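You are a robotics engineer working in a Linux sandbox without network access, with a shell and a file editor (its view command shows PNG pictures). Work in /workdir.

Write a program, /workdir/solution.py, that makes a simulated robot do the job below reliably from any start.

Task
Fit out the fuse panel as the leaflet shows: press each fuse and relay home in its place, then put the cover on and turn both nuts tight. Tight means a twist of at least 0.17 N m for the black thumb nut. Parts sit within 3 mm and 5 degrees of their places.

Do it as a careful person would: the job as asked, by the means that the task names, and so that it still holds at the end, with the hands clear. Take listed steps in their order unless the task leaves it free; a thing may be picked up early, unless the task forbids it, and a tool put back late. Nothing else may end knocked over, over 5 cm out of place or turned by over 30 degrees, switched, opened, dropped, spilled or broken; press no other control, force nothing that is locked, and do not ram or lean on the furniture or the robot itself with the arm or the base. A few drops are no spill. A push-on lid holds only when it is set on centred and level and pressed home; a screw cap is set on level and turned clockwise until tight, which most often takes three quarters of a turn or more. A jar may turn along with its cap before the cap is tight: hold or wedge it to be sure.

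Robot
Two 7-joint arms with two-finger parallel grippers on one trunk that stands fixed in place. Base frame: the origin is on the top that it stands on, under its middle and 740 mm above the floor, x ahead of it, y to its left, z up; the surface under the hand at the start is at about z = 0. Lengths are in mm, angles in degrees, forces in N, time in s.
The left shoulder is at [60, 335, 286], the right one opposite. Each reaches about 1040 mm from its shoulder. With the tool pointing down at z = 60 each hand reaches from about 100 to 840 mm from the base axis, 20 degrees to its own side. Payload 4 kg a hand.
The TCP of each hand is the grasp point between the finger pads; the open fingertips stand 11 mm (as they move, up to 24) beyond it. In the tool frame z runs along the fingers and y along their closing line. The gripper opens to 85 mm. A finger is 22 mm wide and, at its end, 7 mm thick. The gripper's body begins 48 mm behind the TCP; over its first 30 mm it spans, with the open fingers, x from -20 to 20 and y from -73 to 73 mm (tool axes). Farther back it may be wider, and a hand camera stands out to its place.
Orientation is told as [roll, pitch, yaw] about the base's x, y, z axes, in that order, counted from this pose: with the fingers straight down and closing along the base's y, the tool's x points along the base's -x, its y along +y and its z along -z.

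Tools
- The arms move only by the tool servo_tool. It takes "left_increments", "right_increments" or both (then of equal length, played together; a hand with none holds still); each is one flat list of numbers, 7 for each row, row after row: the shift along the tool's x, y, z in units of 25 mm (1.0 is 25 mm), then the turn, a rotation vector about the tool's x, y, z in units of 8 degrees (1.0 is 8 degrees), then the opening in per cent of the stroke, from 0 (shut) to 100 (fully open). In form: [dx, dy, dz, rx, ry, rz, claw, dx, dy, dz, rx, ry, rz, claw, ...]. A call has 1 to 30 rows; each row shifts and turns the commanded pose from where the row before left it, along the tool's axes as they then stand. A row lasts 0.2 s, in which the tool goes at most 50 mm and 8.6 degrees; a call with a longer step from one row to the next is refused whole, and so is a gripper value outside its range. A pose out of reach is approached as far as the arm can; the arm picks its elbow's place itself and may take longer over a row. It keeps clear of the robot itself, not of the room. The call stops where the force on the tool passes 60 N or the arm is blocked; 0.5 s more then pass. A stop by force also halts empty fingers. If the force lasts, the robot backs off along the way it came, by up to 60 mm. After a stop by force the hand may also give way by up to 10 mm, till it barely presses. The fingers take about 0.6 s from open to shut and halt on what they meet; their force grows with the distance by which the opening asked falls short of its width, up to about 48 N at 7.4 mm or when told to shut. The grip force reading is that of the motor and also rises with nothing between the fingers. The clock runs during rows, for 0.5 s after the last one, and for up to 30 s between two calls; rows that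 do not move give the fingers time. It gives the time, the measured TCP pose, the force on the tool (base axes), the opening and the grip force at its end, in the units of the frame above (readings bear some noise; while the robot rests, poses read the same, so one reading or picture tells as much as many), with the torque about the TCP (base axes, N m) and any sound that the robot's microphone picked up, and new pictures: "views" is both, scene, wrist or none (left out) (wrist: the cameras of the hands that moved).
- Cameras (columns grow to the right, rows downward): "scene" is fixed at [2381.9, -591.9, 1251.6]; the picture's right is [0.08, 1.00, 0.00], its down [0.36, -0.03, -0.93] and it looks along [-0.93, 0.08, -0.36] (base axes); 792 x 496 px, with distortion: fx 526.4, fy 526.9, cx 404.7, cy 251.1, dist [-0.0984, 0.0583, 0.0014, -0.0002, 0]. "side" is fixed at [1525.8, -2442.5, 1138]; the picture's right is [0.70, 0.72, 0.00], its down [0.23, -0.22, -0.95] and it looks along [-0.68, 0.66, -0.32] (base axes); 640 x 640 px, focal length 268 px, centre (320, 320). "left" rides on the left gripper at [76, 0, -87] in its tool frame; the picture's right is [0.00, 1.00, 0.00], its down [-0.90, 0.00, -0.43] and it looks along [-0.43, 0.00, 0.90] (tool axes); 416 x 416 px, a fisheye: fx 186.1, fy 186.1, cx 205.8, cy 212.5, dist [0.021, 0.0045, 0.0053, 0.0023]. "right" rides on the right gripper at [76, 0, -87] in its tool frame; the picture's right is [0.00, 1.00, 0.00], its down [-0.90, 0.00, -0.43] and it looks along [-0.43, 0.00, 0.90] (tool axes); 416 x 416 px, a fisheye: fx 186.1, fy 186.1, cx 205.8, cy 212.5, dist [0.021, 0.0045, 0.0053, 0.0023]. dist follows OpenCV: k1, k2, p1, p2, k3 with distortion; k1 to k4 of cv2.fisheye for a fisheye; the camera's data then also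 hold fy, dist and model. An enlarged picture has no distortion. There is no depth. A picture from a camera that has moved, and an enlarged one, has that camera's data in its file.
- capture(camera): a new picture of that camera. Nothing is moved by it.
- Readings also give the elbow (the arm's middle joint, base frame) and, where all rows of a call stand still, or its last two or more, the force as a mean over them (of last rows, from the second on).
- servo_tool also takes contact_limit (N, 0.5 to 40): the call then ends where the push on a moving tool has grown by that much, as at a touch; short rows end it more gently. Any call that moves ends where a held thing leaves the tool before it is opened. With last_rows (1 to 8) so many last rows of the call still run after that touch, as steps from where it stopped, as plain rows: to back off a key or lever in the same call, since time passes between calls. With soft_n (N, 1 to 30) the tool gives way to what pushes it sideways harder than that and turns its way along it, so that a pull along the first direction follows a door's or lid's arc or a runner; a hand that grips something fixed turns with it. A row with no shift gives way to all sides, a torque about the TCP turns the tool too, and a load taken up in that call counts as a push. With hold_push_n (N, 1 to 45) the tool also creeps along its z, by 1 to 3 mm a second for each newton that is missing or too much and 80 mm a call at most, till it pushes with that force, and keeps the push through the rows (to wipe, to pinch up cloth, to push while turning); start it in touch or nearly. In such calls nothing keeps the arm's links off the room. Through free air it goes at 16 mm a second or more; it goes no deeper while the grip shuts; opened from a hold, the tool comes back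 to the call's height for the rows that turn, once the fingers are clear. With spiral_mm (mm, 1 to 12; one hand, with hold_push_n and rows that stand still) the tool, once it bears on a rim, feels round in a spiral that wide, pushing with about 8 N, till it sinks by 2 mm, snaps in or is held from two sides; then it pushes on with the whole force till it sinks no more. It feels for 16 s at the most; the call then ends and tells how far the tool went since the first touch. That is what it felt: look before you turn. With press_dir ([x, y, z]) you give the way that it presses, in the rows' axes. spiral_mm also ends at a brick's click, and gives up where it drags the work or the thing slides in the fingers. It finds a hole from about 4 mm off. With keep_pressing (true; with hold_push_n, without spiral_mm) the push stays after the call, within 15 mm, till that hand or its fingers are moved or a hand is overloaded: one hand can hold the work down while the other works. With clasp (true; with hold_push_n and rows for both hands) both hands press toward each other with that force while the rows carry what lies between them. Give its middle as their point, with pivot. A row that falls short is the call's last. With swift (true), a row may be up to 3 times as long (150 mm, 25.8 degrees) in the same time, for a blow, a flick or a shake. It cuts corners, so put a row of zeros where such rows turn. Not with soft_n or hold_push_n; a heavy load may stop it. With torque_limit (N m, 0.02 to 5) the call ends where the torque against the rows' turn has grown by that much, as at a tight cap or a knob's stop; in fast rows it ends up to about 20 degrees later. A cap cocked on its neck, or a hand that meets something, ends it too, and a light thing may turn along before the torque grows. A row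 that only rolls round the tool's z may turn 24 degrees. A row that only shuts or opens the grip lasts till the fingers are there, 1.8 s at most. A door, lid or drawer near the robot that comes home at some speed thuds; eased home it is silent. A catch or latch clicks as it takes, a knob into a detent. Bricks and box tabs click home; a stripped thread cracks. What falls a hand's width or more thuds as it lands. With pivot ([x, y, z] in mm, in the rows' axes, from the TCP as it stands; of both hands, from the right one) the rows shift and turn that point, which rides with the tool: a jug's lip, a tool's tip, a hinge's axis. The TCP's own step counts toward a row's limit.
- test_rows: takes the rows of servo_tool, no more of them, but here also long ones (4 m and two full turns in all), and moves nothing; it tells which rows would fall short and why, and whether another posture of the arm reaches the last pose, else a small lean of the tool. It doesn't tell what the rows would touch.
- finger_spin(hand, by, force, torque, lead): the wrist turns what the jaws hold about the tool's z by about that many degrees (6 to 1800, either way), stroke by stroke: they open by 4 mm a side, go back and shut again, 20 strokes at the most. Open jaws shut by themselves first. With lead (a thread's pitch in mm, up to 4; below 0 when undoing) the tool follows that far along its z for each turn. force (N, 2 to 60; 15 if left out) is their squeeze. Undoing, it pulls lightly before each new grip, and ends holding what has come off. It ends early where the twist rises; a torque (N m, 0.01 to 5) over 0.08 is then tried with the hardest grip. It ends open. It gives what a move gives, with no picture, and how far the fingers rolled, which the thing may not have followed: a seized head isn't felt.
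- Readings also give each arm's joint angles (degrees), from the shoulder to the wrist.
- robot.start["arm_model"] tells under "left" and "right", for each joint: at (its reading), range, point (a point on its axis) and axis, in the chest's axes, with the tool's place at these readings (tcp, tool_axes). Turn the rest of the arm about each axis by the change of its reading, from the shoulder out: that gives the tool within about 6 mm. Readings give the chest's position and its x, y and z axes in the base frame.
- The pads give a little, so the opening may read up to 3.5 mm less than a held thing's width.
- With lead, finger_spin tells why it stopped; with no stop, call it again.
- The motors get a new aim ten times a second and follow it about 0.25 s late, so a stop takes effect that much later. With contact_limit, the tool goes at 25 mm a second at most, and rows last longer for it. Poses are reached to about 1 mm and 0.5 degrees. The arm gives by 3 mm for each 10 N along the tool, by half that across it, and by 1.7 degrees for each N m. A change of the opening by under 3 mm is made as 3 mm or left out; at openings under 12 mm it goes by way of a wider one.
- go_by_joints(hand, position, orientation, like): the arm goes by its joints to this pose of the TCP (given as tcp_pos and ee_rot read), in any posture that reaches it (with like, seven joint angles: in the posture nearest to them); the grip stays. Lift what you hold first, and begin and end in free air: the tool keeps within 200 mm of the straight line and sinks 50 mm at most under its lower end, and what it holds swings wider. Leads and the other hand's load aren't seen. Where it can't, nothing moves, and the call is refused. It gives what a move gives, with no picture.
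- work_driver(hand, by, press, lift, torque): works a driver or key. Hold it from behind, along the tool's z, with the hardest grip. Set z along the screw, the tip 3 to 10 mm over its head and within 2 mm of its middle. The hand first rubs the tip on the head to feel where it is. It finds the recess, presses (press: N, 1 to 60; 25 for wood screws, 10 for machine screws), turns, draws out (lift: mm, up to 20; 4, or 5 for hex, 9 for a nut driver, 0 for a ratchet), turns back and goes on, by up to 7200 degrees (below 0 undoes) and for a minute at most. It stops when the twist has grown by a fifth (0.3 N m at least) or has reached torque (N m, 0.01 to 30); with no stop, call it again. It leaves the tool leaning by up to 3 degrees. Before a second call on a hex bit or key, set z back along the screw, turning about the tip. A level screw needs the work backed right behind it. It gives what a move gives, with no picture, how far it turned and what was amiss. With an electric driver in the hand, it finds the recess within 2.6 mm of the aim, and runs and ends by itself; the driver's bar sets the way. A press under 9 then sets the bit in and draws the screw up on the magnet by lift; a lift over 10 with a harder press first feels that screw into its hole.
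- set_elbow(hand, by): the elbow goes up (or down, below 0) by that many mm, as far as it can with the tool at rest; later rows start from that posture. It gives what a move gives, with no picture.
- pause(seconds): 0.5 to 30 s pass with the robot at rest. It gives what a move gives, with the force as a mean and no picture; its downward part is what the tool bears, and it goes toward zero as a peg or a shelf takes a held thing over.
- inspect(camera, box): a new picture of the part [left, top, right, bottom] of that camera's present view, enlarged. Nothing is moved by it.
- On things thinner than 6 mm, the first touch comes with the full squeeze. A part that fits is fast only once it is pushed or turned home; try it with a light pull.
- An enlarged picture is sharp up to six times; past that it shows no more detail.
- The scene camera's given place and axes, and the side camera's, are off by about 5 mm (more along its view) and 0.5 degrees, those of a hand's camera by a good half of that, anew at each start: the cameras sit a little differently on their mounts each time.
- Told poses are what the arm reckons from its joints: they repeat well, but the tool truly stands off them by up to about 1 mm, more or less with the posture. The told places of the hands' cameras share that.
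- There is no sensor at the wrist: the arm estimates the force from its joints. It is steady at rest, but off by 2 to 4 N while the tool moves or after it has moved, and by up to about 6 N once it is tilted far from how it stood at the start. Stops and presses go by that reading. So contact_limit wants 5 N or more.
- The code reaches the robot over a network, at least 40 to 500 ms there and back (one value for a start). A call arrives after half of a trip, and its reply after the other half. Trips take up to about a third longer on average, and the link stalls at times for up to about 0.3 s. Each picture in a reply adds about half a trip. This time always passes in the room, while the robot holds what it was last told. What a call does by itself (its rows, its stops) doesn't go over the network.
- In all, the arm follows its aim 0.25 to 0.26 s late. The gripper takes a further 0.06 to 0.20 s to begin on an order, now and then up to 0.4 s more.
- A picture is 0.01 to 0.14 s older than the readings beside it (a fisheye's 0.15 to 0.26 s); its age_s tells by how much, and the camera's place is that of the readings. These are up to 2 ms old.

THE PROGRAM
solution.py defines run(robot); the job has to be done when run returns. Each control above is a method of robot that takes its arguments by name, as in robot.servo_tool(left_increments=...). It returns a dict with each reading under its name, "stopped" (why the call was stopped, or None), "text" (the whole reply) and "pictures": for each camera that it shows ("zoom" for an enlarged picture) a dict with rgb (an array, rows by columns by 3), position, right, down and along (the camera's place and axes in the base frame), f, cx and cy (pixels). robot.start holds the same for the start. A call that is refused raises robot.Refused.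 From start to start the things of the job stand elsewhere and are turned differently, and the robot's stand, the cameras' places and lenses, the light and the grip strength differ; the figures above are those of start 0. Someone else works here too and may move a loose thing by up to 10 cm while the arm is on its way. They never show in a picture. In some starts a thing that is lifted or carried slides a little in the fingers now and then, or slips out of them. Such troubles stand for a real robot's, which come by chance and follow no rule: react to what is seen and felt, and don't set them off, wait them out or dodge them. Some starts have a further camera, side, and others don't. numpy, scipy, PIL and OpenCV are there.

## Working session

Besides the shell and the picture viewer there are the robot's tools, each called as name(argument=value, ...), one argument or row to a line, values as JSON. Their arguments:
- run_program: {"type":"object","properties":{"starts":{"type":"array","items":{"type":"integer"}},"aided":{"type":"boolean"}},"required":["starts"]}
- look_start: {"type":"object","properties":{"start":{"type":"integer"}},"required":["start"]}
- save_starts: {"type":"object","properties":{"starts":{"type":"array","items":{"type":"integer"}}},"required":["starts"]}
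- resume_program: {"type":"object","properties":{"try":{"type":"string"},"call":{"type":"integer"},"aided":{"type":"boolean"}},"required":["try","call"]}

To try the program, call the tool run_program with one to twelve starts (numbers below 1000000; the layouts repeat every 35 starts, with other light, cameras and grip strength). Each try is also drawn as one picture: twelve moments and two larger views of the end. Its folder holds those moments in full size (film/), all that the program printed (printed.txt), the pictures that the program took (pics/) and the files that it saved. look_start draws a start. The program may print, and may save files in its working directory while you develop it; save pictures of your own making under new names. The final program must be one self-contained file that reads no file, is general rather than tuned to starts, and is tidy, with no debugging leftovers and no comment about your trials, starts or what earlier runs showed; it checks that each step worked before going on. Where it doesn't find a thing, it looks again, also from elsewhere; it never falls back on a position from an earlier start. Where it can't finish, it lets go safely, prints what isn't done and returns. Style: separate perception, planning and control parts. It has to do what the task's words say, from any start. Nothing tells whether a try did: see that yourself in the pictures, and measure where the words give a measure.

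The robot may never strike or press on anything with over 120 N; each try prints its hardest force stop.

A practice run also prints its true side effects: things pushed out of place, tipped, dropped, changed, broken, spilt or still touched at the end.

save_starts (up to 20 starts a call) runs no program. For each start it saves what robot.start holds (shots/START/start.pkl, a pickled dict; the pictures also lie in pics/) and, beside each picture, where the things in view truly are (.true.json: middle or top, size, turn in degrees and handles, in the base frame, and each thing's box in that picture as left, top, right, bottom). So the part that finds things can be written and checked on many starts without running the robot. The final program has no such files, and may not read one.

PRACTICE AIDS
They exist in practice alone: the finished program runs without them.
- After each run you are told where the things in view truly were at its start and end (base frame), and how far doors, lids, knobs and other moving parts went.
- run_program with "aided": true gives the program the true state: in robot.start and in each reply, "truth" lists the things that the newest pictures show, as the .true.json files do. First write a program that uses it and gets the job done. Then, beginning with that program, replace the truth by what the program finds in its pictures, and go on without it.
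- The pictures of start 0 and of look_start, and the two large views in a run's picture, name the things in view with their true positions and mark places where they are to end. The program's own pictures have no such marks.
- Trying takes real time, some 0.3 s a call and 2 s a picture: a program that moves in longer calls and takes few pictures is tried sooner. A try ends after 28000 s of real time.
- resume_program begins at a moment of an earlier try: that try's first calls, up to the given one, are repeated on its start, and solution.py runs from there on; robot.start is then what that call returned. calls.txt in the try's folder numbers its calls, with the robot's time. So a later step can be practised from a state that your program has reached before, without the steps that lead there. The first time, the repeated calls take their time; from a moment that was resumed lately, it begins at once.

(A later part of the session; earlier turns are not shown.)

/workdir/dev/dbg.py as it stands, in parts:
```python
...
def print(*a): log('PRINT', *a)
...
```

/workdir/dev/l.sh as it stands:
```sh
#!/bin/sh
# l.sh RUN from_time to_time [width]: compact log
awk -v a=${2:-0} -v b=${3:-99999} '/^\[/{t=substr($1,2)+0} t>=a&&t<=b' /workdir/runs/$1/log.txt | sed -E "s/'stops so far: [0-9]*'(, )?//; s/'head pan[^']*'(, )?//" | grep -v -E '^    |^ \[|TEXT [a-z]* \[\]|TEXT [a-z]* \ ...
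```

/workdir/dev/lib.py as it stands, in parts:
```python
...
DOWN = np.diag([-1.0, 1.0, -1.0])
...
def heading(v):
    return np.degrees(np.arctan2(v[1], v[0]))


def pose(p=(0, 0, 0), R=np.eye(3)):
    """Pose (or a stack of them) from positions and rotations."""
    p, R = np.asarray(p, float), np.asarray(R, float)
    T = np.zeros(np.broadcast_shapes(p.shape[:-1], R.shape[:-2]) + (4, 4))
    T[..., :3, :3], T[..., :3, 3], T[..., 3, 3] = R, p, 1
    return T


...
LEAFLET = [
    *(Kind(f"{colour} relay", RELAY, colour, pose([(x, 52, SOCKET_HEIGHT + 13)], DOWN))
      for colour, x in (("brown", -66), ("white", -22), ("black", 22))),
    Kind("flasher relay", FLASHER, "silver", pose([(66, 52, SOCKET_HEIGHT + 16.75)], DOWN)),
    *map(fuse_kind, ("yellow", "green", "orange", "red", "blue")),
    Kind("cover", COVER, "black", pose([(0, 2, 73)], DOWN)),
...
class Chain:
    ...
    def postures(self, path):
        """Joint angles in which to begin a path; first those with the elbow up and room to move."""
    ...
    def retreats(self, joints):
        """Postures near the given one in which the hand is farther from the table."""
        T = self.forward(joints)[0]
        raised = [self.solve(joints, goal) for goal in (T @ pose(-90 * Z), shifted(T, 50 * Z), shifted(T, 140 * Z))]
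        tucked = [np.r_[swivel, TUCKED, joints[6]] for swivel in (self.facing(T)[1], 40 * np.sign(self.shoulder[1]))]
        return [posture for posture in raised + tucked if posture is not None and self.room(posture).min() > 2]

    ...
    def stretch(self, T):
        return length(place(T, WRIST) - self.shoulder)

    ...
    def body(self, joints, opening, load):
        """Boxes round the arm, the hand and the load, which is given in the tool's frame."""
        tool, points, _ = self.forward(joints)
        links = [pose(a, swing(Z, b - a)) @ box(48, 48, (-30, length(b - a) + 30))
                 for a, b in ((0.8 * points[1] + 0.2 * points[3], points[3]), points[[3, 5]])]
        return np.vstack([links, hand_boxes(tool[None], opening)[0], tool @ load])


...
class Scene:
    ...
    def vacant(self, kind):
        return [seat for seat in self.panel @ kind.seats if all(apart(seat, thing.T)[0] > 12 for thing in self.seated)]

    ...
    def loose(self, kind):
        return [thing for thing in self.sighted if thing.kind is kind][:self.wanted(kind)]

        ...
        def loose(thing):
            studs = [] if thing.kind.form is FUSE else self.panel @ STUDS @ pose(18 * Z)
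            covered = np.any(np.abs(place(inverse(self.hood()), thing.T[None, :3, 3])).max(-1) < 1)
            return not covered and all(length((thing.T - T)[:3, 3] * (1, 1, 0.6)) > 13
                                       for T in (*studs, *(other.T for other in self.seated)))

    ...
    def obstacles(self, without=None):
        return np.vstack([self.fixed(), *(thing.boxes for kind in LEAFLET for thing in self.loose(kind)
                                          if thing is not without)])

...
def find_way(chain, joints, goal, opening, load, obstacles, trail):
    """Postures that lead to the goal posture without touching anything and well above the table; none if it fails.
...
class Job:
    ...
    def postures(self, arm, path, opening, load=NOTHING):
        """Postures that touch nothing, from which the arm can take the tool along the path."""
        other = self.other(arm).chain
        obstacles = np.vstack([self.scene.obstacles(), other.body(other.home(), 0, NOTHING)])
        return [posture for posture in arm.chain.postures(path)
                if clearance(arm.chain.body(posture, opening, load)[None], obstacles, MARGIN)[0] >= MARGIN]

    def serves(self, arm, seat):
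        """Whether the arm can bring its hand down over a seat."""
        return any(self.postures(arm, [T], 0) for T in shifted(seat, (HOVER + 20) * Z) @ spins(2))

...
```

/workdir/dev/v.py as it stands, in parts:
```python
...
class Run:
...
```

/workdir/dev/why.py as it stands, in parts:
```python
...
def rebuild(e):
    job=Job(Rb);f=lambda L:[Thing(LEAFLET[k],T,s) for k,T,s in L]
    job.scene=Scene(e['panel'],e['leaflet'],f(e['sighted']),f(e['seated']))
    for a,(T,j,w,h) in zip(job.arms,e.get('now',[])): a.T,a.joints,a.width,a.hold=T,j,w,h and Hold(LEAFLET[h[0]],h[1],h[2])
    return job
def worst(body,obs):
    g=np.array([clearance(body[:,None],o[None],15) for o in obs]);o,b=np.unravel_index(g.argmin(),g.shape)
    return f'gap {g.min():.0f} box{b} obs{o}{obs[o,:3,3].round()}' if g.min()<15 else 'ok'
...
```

run_program(
  starts=[219,192,195,202,209,210,212,214,218,197,204,207],
)

```text
start 219: the program ran to its end; ended at 2405 s after 1278 calls; force stops 0; side effects: none; picture: runs/055_start219/film.png
truly, at the start (base frame, mm): panel cover middle [862.0, 69.0, 34.0], turned 150.0 degrees; yellow blade fuse middle [312.0, -283.0, 4.0], turned -9.0 degrees; yellow blade fuse middle [172.0, -294.0, 4.0], turned 120.0 degrees; yellow blade fuse middle [503.0, 52.0, 4.0], turned -1.0 degrees; yellow blade fuse middle [163.0, -181.0, 4.0], turned -125.0 degrees; green blade fuse middle [394.0, 64.0, 4.0], turned -25.0 degrees; green blade fuse middle [202.0, -54.0, 4.0], turned -130.0 degrees; green blade fuse middle [126.0, 53.0, 4.0], turned -132.0 degrees; orange blade fuse middle [112.0, -118.0, 4.0], turned 11.0 degrees; orange blade fuse middle [574.0, -278.0, 4.0], turned -152.0 degrees; red blade fuse middle [489.0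, -256.0, 4.0], turned 75.0 degrees; blue blade fuse middle [278.0, -302.0, 4.0], turned -143.0 degrees; blue blade fuse middle [392.0, -25.0, 7.0], turned 180.0 degrees; brown relay middle [238.0, 25.0, 14.0], turned 137.0 degrees; white relay middle [407.0, -235.0, 14.0], turned -82.0 degrees; black relay middle [570.0, 50.0, 14.0], turned -139.0 degrees
truly, at the end (base frame, mm): panel cover middle [866.0, 67.0, 34.0], turned 148.0 degrees; yellow blade fuse middle [544.0, -136.0, 28.0], turned 0.0 degrees; yellow blade fuse middle [572.0, -90.0, 29.0], turned -180.0 degrees; yellow blade fuse middle [488.0, -136.0, 28.0], turned -180.0 degrees; yellow blade fuse middle [460.0, -90.0, 28.0], turned 180.0 degrees; green blade fuse middle [600.0, -90.0, 29.0], turned -180.0 degrees; green blade fuse middle [460.0, -136.0, 29.0], turned 0.0 degrees; green blade fuse middle [516.0, -90.0, 29.0], turned -180.0 degrees; orange blade fuse middle [600.0, -136.0, 28.0], turned -180.0 degrees; orange blade fuse middle [544.0, -90.0, 29.0], turned 180.0 degrees; red blade fuse middle [516.0, -136.0, 28.0], turned 180.0 degrees; blue blade fuse middle [488.0, -90.0, 28.0], turned -180.0 degrees; blue blade fuse middle [572.0, -136.0, 29.0], turned 0.0 degrees; brown relay middle [464.0, -38.0, 32.0], turned 0.0 degrees; white relay middle [508.0, -38.0, 32.0], turned 0.0 degrees; black relay middle [552.0, -38.0, 32.0], turned -1.0 degrees

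start 192: the program ran to its end; ended at 3243 s after 1415 calls; force stops 0; side effects: none; picture: runs/055_start192/film.png
truly, at the start (base frame, mm): panel cover middle [899.0, -96.0, 34.0], turned -141.0 degrees; yellow blade fuse middle [358.0, -231.0, 4.0], turned 175.0 degrees; yellow blade fuse middle [197.0, 87.0, 4.0], turned 34.0 degrees; yellow blade fuse middle [81.0, -60.0, 4.0], turned 62.0 degrees; yellow blade fuse middle [160.0, 169.0, 4.0], turned -68.0 degrees; green blade fuse middle [237.0, -6.0, 4.0], turned 145.0 degrees; green blade fuse middle [351.0, 64.0, 4.0], turned -168.0 degrees; orange blade fuse middle [278.0, -227.0, 4.0], turned 158.0 degrees; orange blade fuse middle [265.0, -166.0, 4.0], turned 135.0 degrees; red blade fuse middle [502.0, -207.0, 4.0], turned 118.0 degrees; blue blade fuse middle [409.0, -132.0, 7.0], turned -90.0 degrees; blue blade fuse middle [289.0, 77.0, 4.0], turned -118.0 degrees; brown relay middle [439.0, 57.0, 16.0], turned 90.0 degrees; white relay middle [384.0, 141.0, 14.0], turned -9.0 degrees; black relay middle [93.0, 98.0, 14.0], turned 105.0 degrees; flasher relay middle [262.0, 146.0, 15.0], turned -179.0 degrees
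truly, at the end (base frame, mm): panel cover middle [481.0, -38.0, 48.0], turned 180.0 degrees; yellow blade fuse middle [494.0, -86.0, 28.0], turned 0.0 degrees; yellow blade fuse middle [438.0, -86.0, 28.0], turned -180.0 degrees; yellow blade fuse middle [522.0, -40.0, 29.0], turned -180.0 degrees; yellow blade fuse middle [410.0, -40.0, 29.0], turned 180.0 degrees; green blade fuse middle [466.0, -40.0, 28.0], turned -180.0 degrees; green blade fuse middle [410.0, -86.0, 29.0], turned -180.0 degrees; green blade fuse middle [550.0, -40.0, 28.0], turned -180.0 degrees; orange blade fuse middle [494.0, -40.0, 29.0], turned 180.0 degrees; orange blade fuse middle [550.0, -86.0, 29.0], turned 180.0 degrees; red blade fuse middle [466.0, -86.0, 29.0], turned -180.0 degrees; blue blade fuse middle [522.0, -86.0, 29.0], turned 180.0 degrees; blue blade fuse middle [438.0, -40.0, 28.0], turned -180.0 degrees; brown relay middle [414.0, 12.0, 32.0], turned 0.0 degrees; white relay middle [458.0, 12.0, 32.0], turned 0.0 degrees; black relay middle [502.0, 12.0, 32.0], turned 0.0 degrees

start 195: the program ran to its end; ended at 2963 s after 1421 calls; force stops 0; side effects: none; picture: runs/055_start195/film.png
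truly, at the start (base frame, mm): panel cover middle [971.0, -31.0, 34.0], turned 57.0 degrees; yellow blade fuse middle [437.0, 34.0, 7.0], turned 0.0 degrees; yellow blade fuse middle [151.0, -140.0, 4.0], turned -59.0 degrees; yellow blade fuse middle [204.0, 70.0, 4.0], turned -177.0 degrees; yellow blade fuse middle [280.0, 96.0, 4.0], turned -103.0 degrees; green blade fuse middle [380.0, -7.0, 4.0], turned 177.0 degrees; green blade fuse middle [618.0, -167.0, 4.0], turned -69.0 degrees; green blade fuse middle [243.0, -8.0, 6.0], turned 90.0 degrees; orange blade fuse middle [234.0, -232.0, 4.0], turned -68.0 degrees; orange blade fuse middle [566.0, 83.0, 4.0], turned 91.0 degrees; red blade fuse middle [367.0, -166.0, 4.0], turned 83.0 degrees; blue blade fuse middle [363.0, 125.0, 4.0], turned 127.0 degrees; blue blade fuse middle [498.0, -203.0, 4.0], turned 0.0 degrees; brown relay middle [674.0, 123.0, 14.0], turned -77.0 degrees; white relay middle [294.0, -212.0, 14.0], turned -135.0 degrees; black relay middle [120.0, -3.0, 14.0], turned 0.0 degrees
truly, at the end (base frame, mm): panel cover middle [581.0, -38.0, 48.0], turned 180.0 degrees; yellow blade fuse middle [622.0, -40.0, 28.0], turned 0.0 degrees; yellow blade fuse middle [510.0, -40.0, 28.0], turned 0.0 degrees; yellow blade fuse middle [538.0, -86.0, 28.0], turned -180.0 degrees; yellow blade fuse middle [594.0, -86.0, 29.0], turned -180.0 degrees; green blade fuse middle [510.0, -86.0, 28.0], turned 0.0 degrees; green blade fuse middle [566.0, -40.0, 29.0], turned 180.0 degrees; green blade fuse middle [650.0, -40.0, 29.0], turned -180.0 degrees; orange blade fuse middle [650.0, -86.0, 28.0], turned -180.0 degrees; orange blade fuse middle [594.0, -40.0, 28.0], turned -180.0 degrees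; red blade fuse middle [566.0, -86.0, 29.0], turned 180.0 degrees; blue blade fuse middle [538.0, -40.0, 29.0], turned -180.0 degrees; blue blade fuse middle [622.0, -86.0, 29.0], turned 180.0 degrees; brown relay middle [514.0, 12.0, 32.0], turned 0.0 degrees; white relay middle [558.0, 12.0, 32.0], turned 0.0 degrees; black relay middle [602.0, 12.0, 32.0], turned 1.0 degrees

start 202: the program ran to its end; ended at 2871 s after 1363 calls; force stops 0; side effects: none; picture: runs/055_start202/film.png
truly, at the start (base frame, mm): panel cover middle [918.0, 9.0, 34.0], turned -103.0 degrees; yellow blade fuse middle [451.0, -157.0, 4.0], turned 40.0 degrees; yellow blade fuse middle [468.0, -106.0, 8.0], turned -116.0 degrees; yellow blade fuse middle [159.0, -2.0, 4.0], turned 123.0 degrees; yellow blade fuse middle [461.0, -30.0, 21.0], turned -52.0 degrees; green blade fuse middle [564.0, -205.0, 4.0], turned 5.0 degrees; green blade fuse middle [686.0, 19.0, 8.0], turned 61.0 degrees; green blade fuse middle [322.0, -247.0, 4.0], turned 154.0 degrees; orange blade fuse middle [564.0, -259.0, 4.0], turned 14.0 degrees; orange blade fuse middle [353.0, 112.0, 4.0], turned 57.0 degrees; red blade fuse middle [237.0, -131.0, 4.0], turned -51.0 degrees; blue blade fuse middle [456.0, 94.0, 4.0], turned 27.0 degrees; blue blade fuse middle [380.0, -204.0, 4.0], turned -117.0 degrees; brown relay middle [588.0, 94.0, 14.0], turned 102.0 degrees; white relay middle [259.0, 162.0, 14.0], turned -84.0 degrees; black relay middle [470.0, 23.0, 18.0], turned 133.0 degrees
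truly, at the end (base frame, mm): panel cover middle [581.0, -38.0, 48.0], turned 0.0 degrees; yellow blade fuse middle [510.0, -40.0, 29.0], turned 180.0 degrees; yellow blade fuse middle [622.0, -40.0, 29.0], turned 180.0 degrees; yellow blade fuse middle [594.0, -86.0, 29.0], turned -180.0 degrees; yellow blade fuse middle [538.0, -86.0, 29.0], turned -180.0 degrees; green blade fuse middle [510.0, -86.0, 29.0], turned 180.0 degrees; green blade fuse middle [566.0, -40.0, 28.0], turned -180.0 degrees; green blade fuse middle [650.0, -40.0, 28.0], turned -180.0 degrees; orange blade fuse middle [650.0, -86.0, 29.0], turned 180.0 degrees; orange blade fuse middle [594.0, -40.0, 29.0], turned -180.0 degrees; red blade fuse middle [566.0, -86.0, 29.0], turned 180.0 degrees; blue blade fuse middle [538.0, -40.0, 28.0], turned 180.0 degrees; blue blade fuse middle [622.0, -86.0, 28.0], turned 180.0 degrees; brown relay middle [514.0, 12.0, 32.0], turned 0.0 degrees; white relay middle [558.0, 12.0, 32.0], turned 0.0 degrees; black relay middle [602.0, 12.0, 32.0], turned 0.0 degrees

start 209: the program ran to its end; ended at 2910 s after 1420 calls; force stops 1, the hardest at 60 N; side effects: none; picture: runs/055_start209/film.png
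truly, at the start (base frame, mm): panel cover middle [961.0, 73.0, 34.0], turned -167.0 degrees; yellow blade fuse middle [174.0, -40.0, 4.0], turned -45.0 degrees; yellow blade fuse middle [548.0, 138.0, 4.0], turned -120.0 degrees; yellow blade fuse middle [519.0, -145.0, 4.0], turned 147.0 degrees; yellow blade fuse middle [487.0, 84.0, 4.0], turned -3.0 degrees; green blade fuse middle [449.0, -230.0, 4.0], turned -62.0 degrees; green blade fuse middle [302.0, -218.0, 4.0], turned 153.0 degrees; green blade fuse middle [140.0, -107.0, 4.0], turned -104.0 degrees; orange blade fuse middle [229.0, -117.0, 8.0], turned -97.0 degrees; orange blade fuse middle [326.0, 102.0, 4.0], turned -142.0 degrees; red blade fuse middle [611.0, 60.0, 5.0], turned 88.0 degrees; blue blade fuse middle [473.0, -67.0, 8.0], turned -60.0 degrees; blue blade fuse middle [186.0, 88.0, 4.0], turned 173.0 degrees; brown relay middle [433.0, -37.0, 17.0], turned 0.0 degrees; white relay middle [507.0, -266.0, 14.0], turned 162.0 degrees; black relay middle [611.0, -151.0, 14.0], turned -163.0 degrees
truly, at the end (base frame, mm): panel cover middle [581.0, -38.0, 48.0], turned 180.0 degrees; yellow blade fuse middle [622.0, -40.0, 28.0], turned 0.0 degrees; yellow blade fuse middle [594.0, -86.0, 28.0], turned -180.0 degrees; yellow blade fuse middle [510.0, -40.0, 28.0], turned 180.0 degrees; yellow blade fuse middle [538.0, -86.0, 28.0], turned 0.0 degrees; green blade fuse middle [650.0, -40.0, 28.0], turned -180.0 degrees; green blade fuse middle [566.0, -40.0, 29.0], turned -180.0 degrees; green blade fuse middle [510.0, -86.0, 28.0], turned -180.0 degrees; orange blade fuse middle [594.0, -40.0, 28.0], turned -180.0 degrees; orange blade fuse middle [650.0, -86.0, 28.0], turned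 -180.0 degrees; red blade fuse middle [566.0, -86.0, 28.0], turned 0.0 degrees; blue blade fuse middle [622.0, -86.0, 29.0], turned 180.0 degrees; blue blade fuse middle [538.0, -40.0, 28.0], turned -180.0 degrees; brown relay middle [514.0, 12.0, 32.0], turned -1.0 degrees; white relay middle [558.0, 12.0, 32.0], turned -1.0 degrees; black relay middle [602.0, 12.0, 32.0], turned -1.0 degrees

start 210: the program ran to its end; ended at 2864 s after 1411 calls; force stops 0; side effects: none; picture: runs/055_start210/film.png
truly, at the start (base frame, mm): panel cover middle [872.0, -7.0, 34.0], turned -2.0 degrees; yellow blade fuse middle [171.0, 46.0, 4.0], turned 63.0 degrees; yellow blade fuse middle [131.0, -98.0, 4.0], turned 5.0 degrees; yellow blade fuse middle [379.0, 81.0, 4.0], turned -53.0 degrees; yellow blade fuse middle [552.0, 90.0, 4.0], turned -111.0 degrees; green blade fuse middle [313.0, -218.0, 4.0], turned -127.0 degrees; green blade fuse middle [435.0, 51.0, 4.0], turned -5.0 degrees; green blade fuse middle [218.0, 105.0, 4.0], turned -25.0 degrees; orange blade fuse middle [470.0, 12.0, 8.0], turned -180.0 degrees; orange blade fuse middle [300.0, 128.0, 4.0], turned -53.0 degrees; red blade fuse middle [580.0, -250.0, 4.0], turned 2.0 degrees; blue blade fuse middle [545.0, -171.0, 4.0], turned -37.0 degrees; blue blade fuse middle [463.0, 134.0, 4.0], turned 12.0 degrees; brown relay middle [495.0, -261.0, 14.0], turned -140.0 degrees; white relay middle [231.0, 177.0, 14.0], turned -53.0 degrees; black relay middle [258.0, -229.0, 14.0], turned 95.0 degrees
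truly, at the end (base frame, mm): panel cover middle [581.0, -38.0, 48.0], turned 0.0 degrees; yellow blade fuse middle [538.0, -86.0, 28.0], turned 180.0 degrees; yellow blade fuse middle [594.0, -86.0, 29.0], turned 0.0 degrees; yellow blade fuse middle [510.0, -40.0, 28.0], turned 180.0 degrees; yellow blade fuse middle [622.0, -40.0, 28.0], turned -180.0 degrees; green blade fuse middle [566.0, -40.0, 29.0], turned 180.0 degrees; green blade fuse middle [650.0, -40.0, 28.0], turned 180.0 degrees; green blade fuse middle [510.0, -86.0, 29.0], turned 180.0 degrees; orange blade fuse middle [650.0, -86.0, 28.0], turned -180.0 degrees; orange blade fuse middle [594.0, -40.0, 29.0], turned -180.0 degrees; red blade fuse middle [566.0, -86.0, 29.0], turned 180.0 degrees; blue blade fuse middle [622.0, -86.0, 29.0], turned 180.0 degrees; blue blade fuse middle [538.0, -40.0, 28.0], turned -180.0 degrees; brown relay middle [514.0, 12.0, 32.0], turned 0.0 degrees; white relay middle [558.0, 12.0, 32.0], turned 0.0 degrees; black relay middle [602.0, 12.0, 32.0], turned 0.0 degrees

start 212: the program ran to its end; ended at 3099 s after 1418 calls; force stops 0; side effects: none; picture: runs/055_start212/film.png
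truly, at the start (base frame, mm): panel cover middle [881.0, -75.0, 34.0], turned -175.0 degrees; yellow blade fuse middle [345.0, 97.0, 4.0], turned 121.0 degrees; yellow blade fuse middle [226.0, -47.0, 4.0], turned 179.0 degrees; yellow blade fuse middle [527.0, -248.0, 4.0], turned -127.0 degrees; yellow blade fuse middle [653.0, -202.0, 4.0], turned -91.0 degrees; green blade fuse middle [166.0, 71.0, 4.0], turned -152.0 degrees; green blade fuse middle [296.0, -144.0, 4.0], turned 23.0 degrees; green blade fuse middle [284.0, -226.0, 4.0], turned 85.0 degrees; orange blade fuse middle [460.0, 122.0, 4.0], turned 105.0 degrees; orange blade fuse middle [157.0, -76.0, 4.0], turned -72.0 degrees; red blade fuse middle [137.0, -19.0, 4.0], turned 147.0 degrees; blue blade fuse middle [534.0, 79.0, 4.0], turned 109.0 degrees; blue blade fuse middle [620.0, 118.0, 4.0], turned -57.0 degrees; brown relay middle [346.0, -261.0, 14.0], turned 80.0 degrees; white relay middle [447.0, -251.0, 14.0], turned -14.0 degrees; black relay middle [196.0, 131.0, 14.0], turned -138.0 degrees
truly, at the end (base frame, mm): panel cover middle [581.0, -37.0, 48.0], turned 0.0 degrees; yellow blade fuse middle [622.0, -40.0, 28.0], turned 180.0 degrees; yellow blade fuse middle [510.0, -40.0, 29.0], turned 180.0 degrees; yellow blade fuse middle [538.0, -86.0, 28.0], turned 180.0 degrees; yellow blade fuse middle [594.0, -86.0, 29.0], turned 180.0 degrees; green blade fuse middle [650.0, -40.0, 28.0], turned 180.0 degrees; green blade fuse middle [566.0, -40.0, 28.0], turned 180.0 degrees; green blade fuse middle [510.0, -86.0, 28.0], turned 180.0 degrees; orange blade fuse middle [594.0, -40.0, 28.0], turned 180.0 degrees; orange blade fuse middle [650.0, -86.0, 28.0], turned -180.0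 degrees; red blade fuse middle [566.0, -86.0, 28.0], turned -180.0 degrees; blue blade fuse middle [538.0, -40.0, 28.0], turned -180.0 degrees; blue blade fuse middle [622.0, -86.0, 28.0], turned 180.0 degrees; brown relay middle [514.0, 12.0, 32.0], turned 0.0 degrees; white relay middle [558.0, 12.0, 32.0], turned 0.0 degrees; black relay middle [602.0, 12.0, 32.0], turned 0.0 degrees

start 214: the program ran to its end; ended at 2976 s after 1436 calls; force stops 0; side effects: none; picture: runs/055_start214/film.png
truly, at the start (base frame, mm): panel cover middle [937.0, -24.0, 34.0], turned 14.0 degrees; yellow blade fuse middle [405.0, -148.0, 8.0], turned -175.0 degrees; yellow blade fuse middle [274.0, -54.0, 4.0], turned 2.0 degrees; yellow blade fuse middle [281.0, -226.0, 4.0], turned -47.0 degrees; yellow blade fuse middle [151.0, -278.0, 4.0], turned -155.0 degrees; green blade fuse middle [426.0, -59.0, 8.0], turned -93.0 degrees; green blade fuse middle [494.0, -208.0, 4.0], turned 121.0 degrees; green blade fuse middle [147.0, -220.0, 4.0], turned -100.0 degrees; orange blade fuse middle [406.0, 42.0, 4.0], turned 94.0 degrees; orange blade fuse middle [647.0, 73.0, 4.0], turned -69.0 degrees; red blade fuse middle [465.0, -299.0, 4.0], turned -156.0 degrees; blue blade fuse middle [513.0, 26.0, 4.0], turned -148.0 degrees; blue blade fuse middle [198.0, -220.0, 4.0], turned 81.0 degrees; brown relay middle [113.0, -90.0, 14.0], turned 26.0 degrees; white relay middle [229.0, 122.0, 14.0], turned 55.0 degrees; black relay middle [341.0, -283.0, 14.0], turned -116.0 degrees
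truly, at the end (base frame, mm): panel cover middle [531.0, -88.0, 48.0], turned 180.0 degrees; yellow blade fuse middle [460.0, -90.0, 29.0], turned 180.0 degrees; yellow blade fuse middle [488.0, -136.0, 29.0], turned -180.0 degrees; yellow blade fuse middle [544.0, -136.0, 29.0], turned -180.0 degrees; yellow blade fuse middle [572.0, -90.0, 29.0], turned -180.0 degrees; green blade fuse middle [600.0, -90.0, 29.0], turned -180.0 degrees; green blade fuse middle [516.0, -90.0, 29.0], turned 180.0 degrees; green blade fuse middle [460.0, -136.0, 28.0], turned -180.0 degrees; orange blade fuse middle [600.0, -136.0, 29.0], turned -180.0 degrees; orange blade fuse middle [544.0, -90.0, 29.0], turned -180.0 degrees; red blade fuse middle [516.0, -136.0, 29.0], turned 180.0 degrees; blue blade fuse middle [572.0, -136.0, 29.0], turned -180.0 degrees; blue blade fuse middle [488.0, -90.0, 28.0], turned 180.0 degrees; brown relay middle [464.0, -38.0, 32.0], turned 0.0 degrees; white relay middle [507.0, -38.0, 32.0], turned 0.0 degrees; black relay middle [552.0, -38.0, 32.0], turned 0.0 degrees

start 218: the program ran to its end; ended at 3510 s after 1410 calls; force stops 0; side effects: none; picture: runs/055_start218/film.png
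truly, at the start (base frame, mm): panel cover middle [922.0, 13.0, 34.0], turned -173.0 degrees; yellow blade fuse middle [530.0, 116.0, 4.0], turned -139.0 degrees; yellow blade fuse middle [492.0, -293.0, 4.0], turned -40.0 degrees; yellow blade fuse middle [318.0, -175.0, 4.0], turned 33.0 degrees; yellow blade fuse middle [451.0, 95.0, 4.0], turned 135.0 degrees; green blade fuse middle [229.0, 63.0, 7.0], turned 102.0 degrees; green blade fuse middle [320.0, 110.0, 4.0], turned -45.0 degrees; green blade fuse middle [175.0, 132.0, 4.0], turned 8.0 degrees; orange blade fuse middle [536.0, 58.0, 6.0], turned 90.0 degrees; orange blade fuse middle [467.0, -229.0, 4.0], turned 142.0 degrees; red blade fuse middle [743.0, -7.0, 4.0], turned 94.0 degrees; blue blade fuse middle [155.0, -163.0, 4.0], turned -114.0 degrees; blue blade fuse middle [514.0, -164.0, 4.0], turned -103.0 degrees; brown relay middle [386.0, 115.0, 14.0], turned -83.0 degrees; white relay middle [475.0, 1.0, 18.0], turned 89.0 degrees; black relay middle [201.0, -237.0, 14.0], turned 127.0 degrees
truly, at the end (base frame, mm): panel cover middle [581.0, -38.0, 48.0], turned 180.0 degrees; yellow blade fuse middle [622.0, -40.0, 28.0], turned -180.0 degrees; yellow blade fuse middle [510.0, -40.0, 28.0], turned 180.0 degrees; yellow blade fuse middle [594.0, -86.0, 29.0], turned 180.0 degrees; yellow blade fuse middle [538.0, -86.0, 28.0], turned -180.0 degrees; green blade fuse middle [510.0, -86.0, 29.0], turned 0.0 degrees; green blade fuse middle [566.0, -40.0, 28.0], turned -180.0 degrees; green blade fuse middle [650.0, -40.0, 29.0], turned 0.0 degrees; orange blade fuse middle [650.0, -86.0, 28.0], turned -180.0 degrees; orange blade fuse middle [594.0, -40.0, 28.0], turned -180.0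 degrees; red blade fuse middle [566.0, -86.0, 28.0], turned 180.0 degrees; blue blade fuse middle [538.0, -40.0, 28.0], turned -180.0 degrees; blue blade fuse middle [622.0, -86.0, 28.0], turned 180.0 degrees; brown relay middle [514.0, 12.0, 32.0], turned 0.0 degrees; white relay middle [558.0, 12.0, 32.0], turned 0.0 degrees; black relay middle [602.0, 12.0, 32.0], turned 0.0 degrees

start 197: the program ran to its end; ended at 3219 s after 1548 calls; force stops 0; side effects: none; picture: runs/055_start197/film.png
truly, at the start (base frame, mm): panel cover middle [924.0, 46.0, 34.0], turned -65.0 degrees; yellow blade fuse middle [424.0, -188.0, 4.0], turned -90.0 degrees; yellow blade fuse middle [587.0, -188.0, 4.0], turned -109.0 degrees; yellow blade fuse middle [261.0, -313.0, 4.0], turned 33.0 degrees; yellow blade fuse middle [468.0, 26.0, 4.0], turned -143.0 degrees; green blade fuse middle [555.0, 32.0, 4.0], turned -167.0 degrees; green blade fuse middle [180.0, -135.0, 4.0], turned -13.0 degrees; green blade fuse middle [441.0, -236.0, 4.0], turned 3.0 degrees; orange blade fuse middle [275.0, -221.0, 4.0], turned 21.0 degrees; orange blade fuse middle [122.0, -25.0, 4.0], turned 52.0 degrees; red blade fuse middle [277.0, 91.0, 4.0], turned -143.0 degrees; blue blade fuse middle [580.0, 5.0, 4.0], turned 82.0 degrees; blue blade fuse middle [435.0, -28.0, 6.0], turned 180.0 degrees; brown relay middle [637.0, 29.0, 14.0], turned -154.0 degrees; white relay middle [467.0, 103.0, 14.0], turned 92.0 degrees; black relay middle [319.0, -291.0, 14.0], turned -67.0 degrees
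truly, at the end (base frame, mm): panel cover middle [581.0, -88.0, 48.0], turned 180.0 degrees; yellow blade fuse middle [510.0, -90.0, 29.0], turned 0.0 degrees; yellow blade fuse middle [538.0, -136.0, 29.0], turned 180.0 degrees; yellow blade fuse middle [622.0, -90.0, 29.0], turned -180.0 degrees; yellow blade fuse middle [594.0, -136.0, 29.0], turned 180.0 degrees; green blade fuse middle [510.0, -136.0, 28.0], turned -180.0 degrees; green blade fuse middle [650.0, -90.0, 29.0], turned -180.0 degrees; green blade fuse middle [566.0, -90.0, 29.0], turned 180.0 degrees; orange blade fuse middle [650.0, -136.0, 29.0], turned -180.0 degrees; orange blade fuse middle [594.0, -90.0, 29.0], turned -180.0 degrees; red blade fuse middle [566.0, -136.0, 28.0], turned -180.0 degrees; blue blade fuse middle [538.0, -90.0, 29.0], turned -180.0 degrees; blue blade fuse middle [622.0, -136.0, 28.0], turned 0.0 degrees; brown relay middle [514.0, -38.0, 32.0], turned 0.0 degrees; white relay middle [558.0, -38.0, 32.0], turned 0.0 degrees; black relay middle [602.0, -38.0, 32.0], turned 0.0 degrees

start 204: the program ran to its end; ended at 2954 s after 1408 calls; force stops 0; side effects: none; picture: runs/055_start204/film.png
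truly, at the start (base frame, mm): panel cover middle [920.0, 132.0, 34.0], turned 58.0 degrees; yellow blade fuse middle [490.0, -129.0, 4.0], turned -90.0 degrees; yellow blade fuse middle [242.0, 167.0, 4.0], turned 133.0 degrees; yellow blade fuse middle [377.0, 78.0, 4.0], turned -63.0 degrees; yellow blade fuse middle [291.0, 103.0, 4.0], turned -151.0 degrees; green blade fuse middle [593.0, -132.0, 7.0], turned -90.0 degrees; green blade fuse middle [438.0, -52.0, 7.0], turned 180.0 degrees; green blade fuse middle [264.0, -7.0, 4.0], turned 136.0 degrees; orange blade fuse middle [270.0, -201.0, 4.0], turned 139.0 degrees; orange blade fuse middle [540.0, 166.0, 4.0], turned -70.0 degrees; red blade fuse middle [182.0, -157.0, 4.0], turned 16.0 degrees; blue blade fuse middle [451.0, 92.0, 4.0], turned 57.0 degrees; blue blade fuse middle [587.0, -214.0, 4.0], turned -117.0 degrees; brown relay middle [527.0, -244.0, 14.0], turned -137.0 degrees; white relay middle [444.0, -262.0, 14.0], turned -170.0 degrees; black relay middle [376.0, -210.0, 14.0], turned -158.0 degrees
truly, at the end (base frame, mm): panel cover middle [581.0, -38.0, 48.0], turned 180.0 degrees; yellow blade fuse middle [622.0, -40.0, 29.0], turned 180.0 degrees; yellow blade fuse middle [594.0, -86.0, 29.0], turned 180.0 degrees; yellow blade fuse middle [538.0, -86.0, 28.0], turned -180.0 degrees; yellow blade fuse middle [510.0, -40.0, 28.0], turned -180.0 degrees; green blade fuse middle [650.0, -40.0, 29.0], turned 180.0 degrees; green blade fuse middle [566.0, -40.0, 28.0], turned 0.0 degrees; green blade fuse middle [510.0, -86.0, 28.0], turned -180.0 degrees; orange blade fuse middle [650.0, -86.0, 28.0], turned 180.0 degrees; orange blade fuse middle [594.0, -40.0, 29.0], turned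 -180.0 degrees; red blade fuse middle [566.0, -86.0, 28.0], turned -180.0 degrees; blue blade fuse middle [538.0, -40.0, 28.0], turned 180.0 degrees; blue blade fuse middle [622.0, -86.0, 29.0], turned 180.0 degrees; brown relay middle [514.0, 12.0, 32.0], turned 0.0 degrees; white relay middle [558.0, 12.0, 32.0], turned 0.0 degrees; black relay middle [602.0, 12.0, 32.0], turned 1.0 degrees

start 207: the program ran to its end; ended at 2716 s after 1333 calls; force stops 0; side effects: none; picture: runs/055_start207/film.png
truly, at the start (base frame, mm): panel cover middle [912.0, 20.0, 34.0], turned 150.0 degrees; yellow blade fuse middle [482.0, -278.0, 4.0], turned -78.0 degrees; yellow blade fuse middle [151.0, -75.0, 4.0], turned 162.0 degrees; yellow blade fuse middle [371.0, 2.0, 12.0], turned 99.0 degrees; yellow blade fuse middle [428.0, -152.0, 4.0], turned -83.0 degrees; green blade fuse middle [427.0, -241.0, 4.0], turned -32.0 degrees; green blade fuse middle [559.0, -185.0, 4.0], turned -34.0 degrees; green blade fuse middle [551.0, 156.0, 4.0], turned -37.0 degrees; orange blade fuse middle [329.0, 100.0, 4.0], turned 148.0 degrees; orange blade fuse middle [570.0, 87.0, 4.0], turned -155.0 degrees; red blade fuse middle [446.0, -55.0, 8.0], turned -180.0 degrees; blue blade fuse middle [404.0, 102.0, 4.0], turned 1.0 degrees; blue blade fuse middle [581.0, -268.0, 4.0], turned -150.0 degrees; brown relay middle [221.0, 123.0, 14.0], turned -55.0 degrees; white relay middle [391.0, 215.0, 14.0], turned -154.0 degrees; black relay middle [433.0, 36.0, 18.0], turned -78.0 degrees
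truly, at the end (base frame, mm): panel cover middle [581.0, -38.0, 48.0], turned 0.0 degrees; yellow blade fuse middle [622.0, -40.0, 28.0], turned 180.0 degrees; yellow blade fuse middle [538.0, -86.0, 28.0], turned -180.0 degrees; yellow blade fuse middle [594.0, -86.0, 29.0], turned 0.0 degrees; yellow blade fuse middle [510.0, -40.0, 29.0], turned -180.0 degrees; green blade fuse middle [566.0, -40.0, 28.0], turned -180.0 degrees; green blade fuse middle [650.0, -40.0, 29.0], turned 180.0 degrees; green blade fuse middle [510.0, -86.0, 29.0], turned -180.0 degrees; orange blade fuse middle [650.0, -86.0, 28.0], turned -180.0 degrees; orange blade fuse middle [594.0, -40.0, 29.0], turned -180.0 degrees; red blade fuse middle [566.0, -86.0, 29.0], turned 180.0 degrees; blue blade fuse middle [538.0, -40.0, 28.0], turned -180.0 degrees; blue blade fuse middle [622.0, -86.0, 29.0], turned 180.0 degrees; brown relay middle [514.0, 12.0, 32.0], turned 0.0 degrees; white relay middle [558.0, 12.0, 32.0], turned 0.0 degrees; black relay middle [602.0, 12.0, 32.0], turned 0.0 degrees
```

```bash
cd /workdir; python dev/s.py 055 '*' 900; grep -c "REFUSED" runs/055*/log.txt | cut -d: -f2 | tr '\n' ' '; grep -l "leant" runs/055*/log.txt
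```

```text
055_start192 [3242s c1414] S....
   [630s c304|flasher relay] no free way for the right arm.drlp..g.....d.....d.ldd..@
   [3242s c1414|thumb nut] The panel is fitted out, covered and screwed tight.
055_start195 [2963s c1420] S..p..p.p.....d.d......ldr.d.d@
   [2963s c1420|thumb nut] The panel is fitted out, covered and screwed tight.
055_start197 [3219s c1548] S....
   [566s c299|flasher relay] no free way for the right arm.dlp..
   [833s c455|yellow fuse] the left jaws shut to 0.0 mm on the yellow fuse.l.l.S...d.d
   [1657s c911|orange fuse] the orange fuse slipped from the left hand.l....p.ld.d.
   [3219s c1548|thumb nut] The panel is fitted out, covered and screwed tight.
055_start202 [2871s c1362] S....p.....d....r.d...ld.@.d
   [2871s c1362|thumb nut] The panel is fitted out, covered and screwed tight.
055_start204 [2954s c1408] S....p......d.....@p..ld@@.d.d
   [2954s c1408|thumb nut] The panel is fitted out, covered and screwed tight.
055_start207 [2716s c1333] S....p.....p.....d...ld..
   [2716s c1333|thumb nut] The panel is fitted out, covered and screwed tight.
055_start209 [2910s c1420] S..l..p..@p.@.....d.p...gl.ld..d
   [2910s c1420|thumb nut] The panel is fitted out, covered and screwed tight.
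055_start210 [2864s c1411] S.p...p..p.....@......l
   [1773s c1040|cover] the cover slipped from the left hand.ld@@.d.d
   [2864s c1411|thumb nut] The panel is fitted out, covered and screwed tight.
055_start212 [3099s c1418] S....ddddp.......p.....@p.ld.d.
   [3099s c1418|thumb nut] The panel is fitted out, covered and screwed tight.
055_start214 [2976s c1436] S...
   [415s c223|black relay] the black relay is no longer where it was.ll.p...d...gd@.....p..ldd..@
   [2976s c1436|thumb nut] The panel is fitted out, covered and screwed tight.
055_start218 [3510s c1410] S..dp..p........p.d.d...ld..@
   [3510s c1410|thumb nut] The panel is fitted out, covered and screwed tight.
055_start219 [2405s c1278] S...
   [428s c236|black relay] the black relay slipped from the left hand.l.p..d..p...d...d...ldd
   [2031s c1141|cover] no free way for the left arm.d!d!ld!d!d!.lld!d!d!l
   [2295s c1236|cover] the cover slipped from the left hand.ld
   [2346s c1266|cover] no free way for the left arm.d!d!l
   [2405s c1278|cover] Not done: 1 x cover, 2 x thumb nut
1 1 0 1 0 0 0 0 0 0 0 0 
```

```bash
cd /workdir; cp -r runs/055_start219 keep/; cd dev; python why.py 055_start219 0; python why.py 055_start192 0; python why.py 055_start197 0; cd ..; dev/l.sh 055_start192 575 640 190 | tail -12;  dev/l.sh 055_start212 480 900 190 | grep -i "pick\|shut\|hand_over\|set_down\|FIT"
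```

```text
the black relay slipped from the left hand 1 goals; now [ 497.1 -113.4   86.9] [ 26.6  47.9 -15.1  84.  -15.8  36.3   3.9] ok nobs 94
[ 420.  -210.3  100.3] [ 0.  -0.7 -0.7] [ 0.  -0.7  0.7] 488.0 [([18, 54, -39, 98, -38, 8, 92], 'ok'), ([43, 46, 1, 99, -89, 33, 126], 'ok')]
no free way for the right arm 0 goals; now [ 419.5 -185.8  104.1] [-17.6  39.2  -6.4 122.1 -60.1  49.8  64.9] ok nobs 91
no free way for the right arm 0 goals; now [ 419.2 -235.7  104.8] [-23.3  38.8  -5.2 119.6 -52.5  52.8  62.9] ok nobs 91
[597s c289] feel [0 0 30.] 25 5 -> False L [262.5 151. 93. ] F [-0.4 -0.2 -1.3] w 29.6
[597s c289] HAND_OVER L [546.1 11.8 40.8]
[607s c293] refine v 93 [-0.73 0.09 0.99 1.19 2.05 0.66] 0.44
[607s c293] refine v 93 [-1.02 0.1 1.46 1.31 2.19 0.62] 0.44
[616s c296] feel [0.2 18.9 -17.9] 9 -> False R [418.5 -186.2 103.8] F [2.5 -1.6 0.1] w 45.5
[618s c297] shut hold[1. 0 20.7]z[0 0 1.]w30 26.5 31.5 -> None R [419.5 -185.8 104.1] F [2.3 -1. 0.2] w 29.6
[621s c301] refine v 94 [-0.2 1.06 0.33 -0.08 -0.8 0.28] 0.68
[630s c304] PLUG_IN R [546.1 11.8 40.8]
[630s c304] PRINT Setback: no free way for the right arm.
[630s c304] RECOVER
[630s c304] SET_DOWN R
[632s c305] REFUSED the right arm refused: it found no way there; nothing moved [-17. 32. -5. 121. -56. 55. 56.] [-9. 43. -69. 124. 13. -3. 38.]
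[520s c268] ==== FIT flasher relay [646.3 12.4 40.8] real 826 [32. 54. 1. 56. -1. 69. 58.] [-7. 14. 2. 86. -1. 80 13.]
[534s c278] PICK <flasher relay [514.8 -151.3 15.1] up[-0.99 0.11 0.01] s=0.65> ..
[557s c285] shut hold[-0.3 0 18.2]z[1. 0 -0.01]w30.0 16.5 43.0 -> None R [515.7 -152. 33.6] F [1.4 0.2 1.2] w 29.2
[561s c287] HAND_OVER R [646.3 12.4 40.8]
[561s c287] SET_DOWN R
[583s c301] PICK <flasher relay [401.1 -180.4 15.5] up[-0.99 0.15 0.01] s=0.61> ..
[605s c309] shut hold[-0.1 0 18.7]z[-1. 0 -0.01]w30.0 16.5 43.0 -> None L [401. -180.2 34.3] F [0 1.3 1. ] w 29.2
[609s c311] HAND_OVER L [646.3 12.4 40.8]
[609s c311] SET_DOWN L
[634s c325] PICK <flasher relay [401. -179.9 14.5] up[-0.98 0.19 0 ] s=0.63> ..
[658s c333] shut hold[-0.2 0 18.2]z[1. 0 -0.]w30.0 16.5 43.0 -> None L [400.2 -179.1 32.9] F [1.5 0 2.4] w 29.2
[662s c335] HAND_OVER L [646.3 12.4 40.8]
[662s c335] SET_DOWN L
[684s c349] PICK <flasher relay [400.8 -180.3 15.5] up[-0.99 0.16 0.01] s=0.63> ..
[698s c356] shut hold[0 0 18.]z[1. 0 -0.01]w30.0 16.5 43.0 -> None L [400.9 -181. 33.3] F [-0.9 -0.3 -1.2] w 29.6
[702s c358] HAND_OVER L [646.3 12.4 40.8]
[702s c358] SET_DOWN L
[725s c372] PICK <flasher relay [402.1 -182.1 15.4] up[-1. 0.06 0.02] s=0.60> ..
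[750s c381] shut hold[-0.2 0 18.1]z[-1. 0 -0.02]w30.0 16.5 43.0 -> None L [400.3 -181.2 34.7] F [-1.8 -0.9 -0.2] w 29.9
[754s c383] HAND_OVER L [646.3 12.4 40.8]
[777s c393] shut hold[0.1 0 20.3]z[0 0 1.]w30 26.5 31.5 -> None R [420.3 -184.8 103.3] F [2. -2.4 1.8] w 30.4
[834s c430] ==== FIT yellow fuse [510.5 -39.9 34.8] real 1150 [30 58. 1. 43. 0 77. 59.] [-7. 14. 2. 86. -1. 80 10.]
[853s c440] PICK <yellow fuse [219.6 -46.7 4.8] up[0 1. 0.] s=0.65> ..
[864s c447] shut hold[-0.3 0 19.8]z[-1. 0 -0.]w29.2 16.1 42.2 -> None R [220.1 -46.2 24.9] F [1.1 -1.7 2.6] w 28.7
[869s c449] HAND_OVER R [510.5 -39.9 34.8]
[888s c459] shut hold[0.2 0 18.7]z[0 0 1.]w8.9 5.4 10.4 -> None L [420.7 -155.4 105.4] F [0 3.5 -3.6] w 9.2
```

```bash
cd /workdir; dev/l.sh 055_start219 1990 2035 190 | tail -9; cd dev; cat > ../tmp/t59.py <<'E'
from why import *
import time
e=[e for e in Run('/workdir/keep/055_start219').events if e['tag']=='travel'][1]
job=rebuild(e);a=job.left;print(e['msg'],len(e['goals']),a.T[:3,3],a.joints,a.hold.T[:3,2]);a.opening=0
t=time.time();ok=[i for i,P in enumerate(e['goals']) if job.postures(a,P,a.width,a.load)];print(time.time()-t,ok[:30],len(ok))
for i in [0,20,59]+ok[:8]:
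    T=e['goals'][i][1]@a.hold.T;print(i,T[:3,3],heading(T[:3,0]).round(),job.right.chain.stretch(pose(T[:3,3]+80*Z,DOWN)).round(),job.left.chain.stretch(pose(T[:3,3]+80*Z,DOWN)).round())
print([job.serves(x,job.scene.vacant(LEAFLET[-2])[0]) for x in job.arms])
E
./py ../tmp/t59.py
```

```text
[2031s c1141] SET_DOWN L
[2031s c1141] PRINT Setback: no free way for the left arm.
[2031s c1141] RECOVER
[2031s c1141] SET_DOWN L
[2031s c1141] PRINT Setback: no free way for the left arm.
[2031s c1141] RECOVER
[2031s c1141] SET_DOWN L
[2031s c1141] PRINT Setback: no free way for the left arm.
[2031s c1141] RECOVER
no free way for the left arm 28 [851.4  76.2 136.6] [ 15.2  63.5   1.2  39.  -11.6  49.2  20.9] [-0.5  0.   0.9]
0.7035584449768066 [6, 7, 8, 10, 11, 12, 13, 15, 19, 20, 21, 22, 23, 24, 25, 26] 16
0 [ 600. -320.   59.] -60.0 567.0 865.0
20 [720. 100.  59.] -60.0 809.0 720.0Traceback (most recent call last):
  File "/workdir/dev/../tmp/t59.py", line 7, in <module>
    T=e['goals'][i][1]@a.hold.T;print(i,T[:3,3],heading(T[:3,0]).round(),job.right.chain.stretch(pose(T[:3,3]+80*Z,DOWN)).round(),job.left.chain.stretch(pose(T[:3,3]+80*Z,DOWN)).round())
      ~~~~~~~~~~^^^
IndexError: index 59 is out of bounds for axis 0 with size 28
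```

```bash
cd /workdir/dev; cat > ../tmp/t59.py <<'E'
from why import *
import time
e=[e for e in Run('/workdir/keep/055_start219').events if e['tag']=='travel'][1]
job=rebuild(e);a=job.left;a.opening=0;o=job.right
obs=np.vstack([job.scene.obstacles(),o.chain.body(o.joints,o.width,o.load)]);print(len(obs),o.joints,e['leaflet'][:3,3])
print(worst(a.chain.body(a.joints,a.width,a.load),obs))
for i,P in enumerate(e['goals']):
    T=P[1]@a.hold.T;ps=job.postures(a,P,a.width,a.load)
    if i%2==0:print(i,T[:2,3],heading(T[:3,0]).round(),job.right.chain.stretch(pose(T[:3,3]+80*Z,DOWN)).round(),job.left.chain.stretch(pose(T[:3,3]+80*Z,DOWN)).round(),ps[:1],ps and len(find_way(a.chain,a.joints,ps[0],a.width,a.load,obs,[])))
print([job.serves(x,job.scene.vacant(LEAFLET[-2])[0]) for x in job.arms])
for p in a.chain.retreats(a.joints): print(p,worst(a.chain.body(p,a.width,a.load),obs))
print([(t.kind.name,t.T[:3,3],round(t.score,2)) for k in LEAFLET for t in job.scene.loose(k)])
E
./py ../tmp/t59.py
```

```text
93 [-6.1 13.9  2.4 86.1 -0.4 79.9 75.6] [174.1 104.9  -0.9]
gap 8 box0 obs66[356. 266. 111.]
0 [ 600. -320.] -60.0 567.0 865.0 [] []
2 [ 600. -320.] -30.0 567.0 865.0 [] []
4 [ 640. -320.] -30.0 605.0 891.0 [] []
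6 [ 360. -320.] -60.0 344.0 739.0 [array([ 67.7,  44.5,   1.8,  80.4,   4.6,  25.8, -10.3])] 0
8 [ 280. -320.] -120.0 276.0 711.0 [array([ 60.1,  49. ,   1.8,  70.7, -35.8,  50.8,  81.7])] 0
10 [ 320. -320.] -60.0 309.0 724.0 [array([ 71.7,  42.8,   1.9,  83.8,   9.4,  24.4, -18.1])] 0
12 [ 280. -320.] -60.0 276.0 711.0 [array([ 75.8,  41.6,   2. ,  86.6,  14.5,  23.8, -26.5])] 0
14 [ 280. -320.] -30.0 276.0 711.0 [] []
16 [ 280. -280.] -0.0 281.0 674.0 [] []
18 [ 280. -320.] -0.0 276.0 711.0 [] []
20 [720. 100.] -60.0 809.0 720.0 [array([  9.2,  48.2,   1.3,  72.4, -34.4,  45.3,  73. ])] 0
22 [720. 120.] -60.0 820.0 714.0 [array([  7.3,  47.9,   1.3,  73.1, -35. ,  45.9,  75.3])] 0
24 [720. 120.] -90.0 820.0 714.0 [array([  4.5,  59.2,   1.6,  48.4, -32.5,  73.2,  96.2])] 0
26 [720. 140.] -90.0 831.0 708.0 [array([  2.7,  59. ,   1.6,  48.8, -32.4,  73.9,  97.8])] 0
[True, True]
[ 14.   52.    0.7  49.2 -11.4  50.6  21.8] ok
[ 15.3  61.7   1.8  33.8 -11.2  56.1  19.5] gap 10 box0 obs66[356. 266. 111.]
[ 15.2  63.8   3.   12.5 -11.   75.   16.1] gap 8 box0 obs66[356. 266. 111.]
[15.4 14.   0.  86.   0.  80.  20.9] gap -19 box17 obs66[356. 266. 111.]
[40.  14.   0.  86.   0.  80.  20.9] ok
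[('thumb nut', array([ 439.5, -219.9,   10.3]), 1.0), ('thumb nut', array([ 813.4, -225.2,   10.3]), np.float64(0.87))]
```

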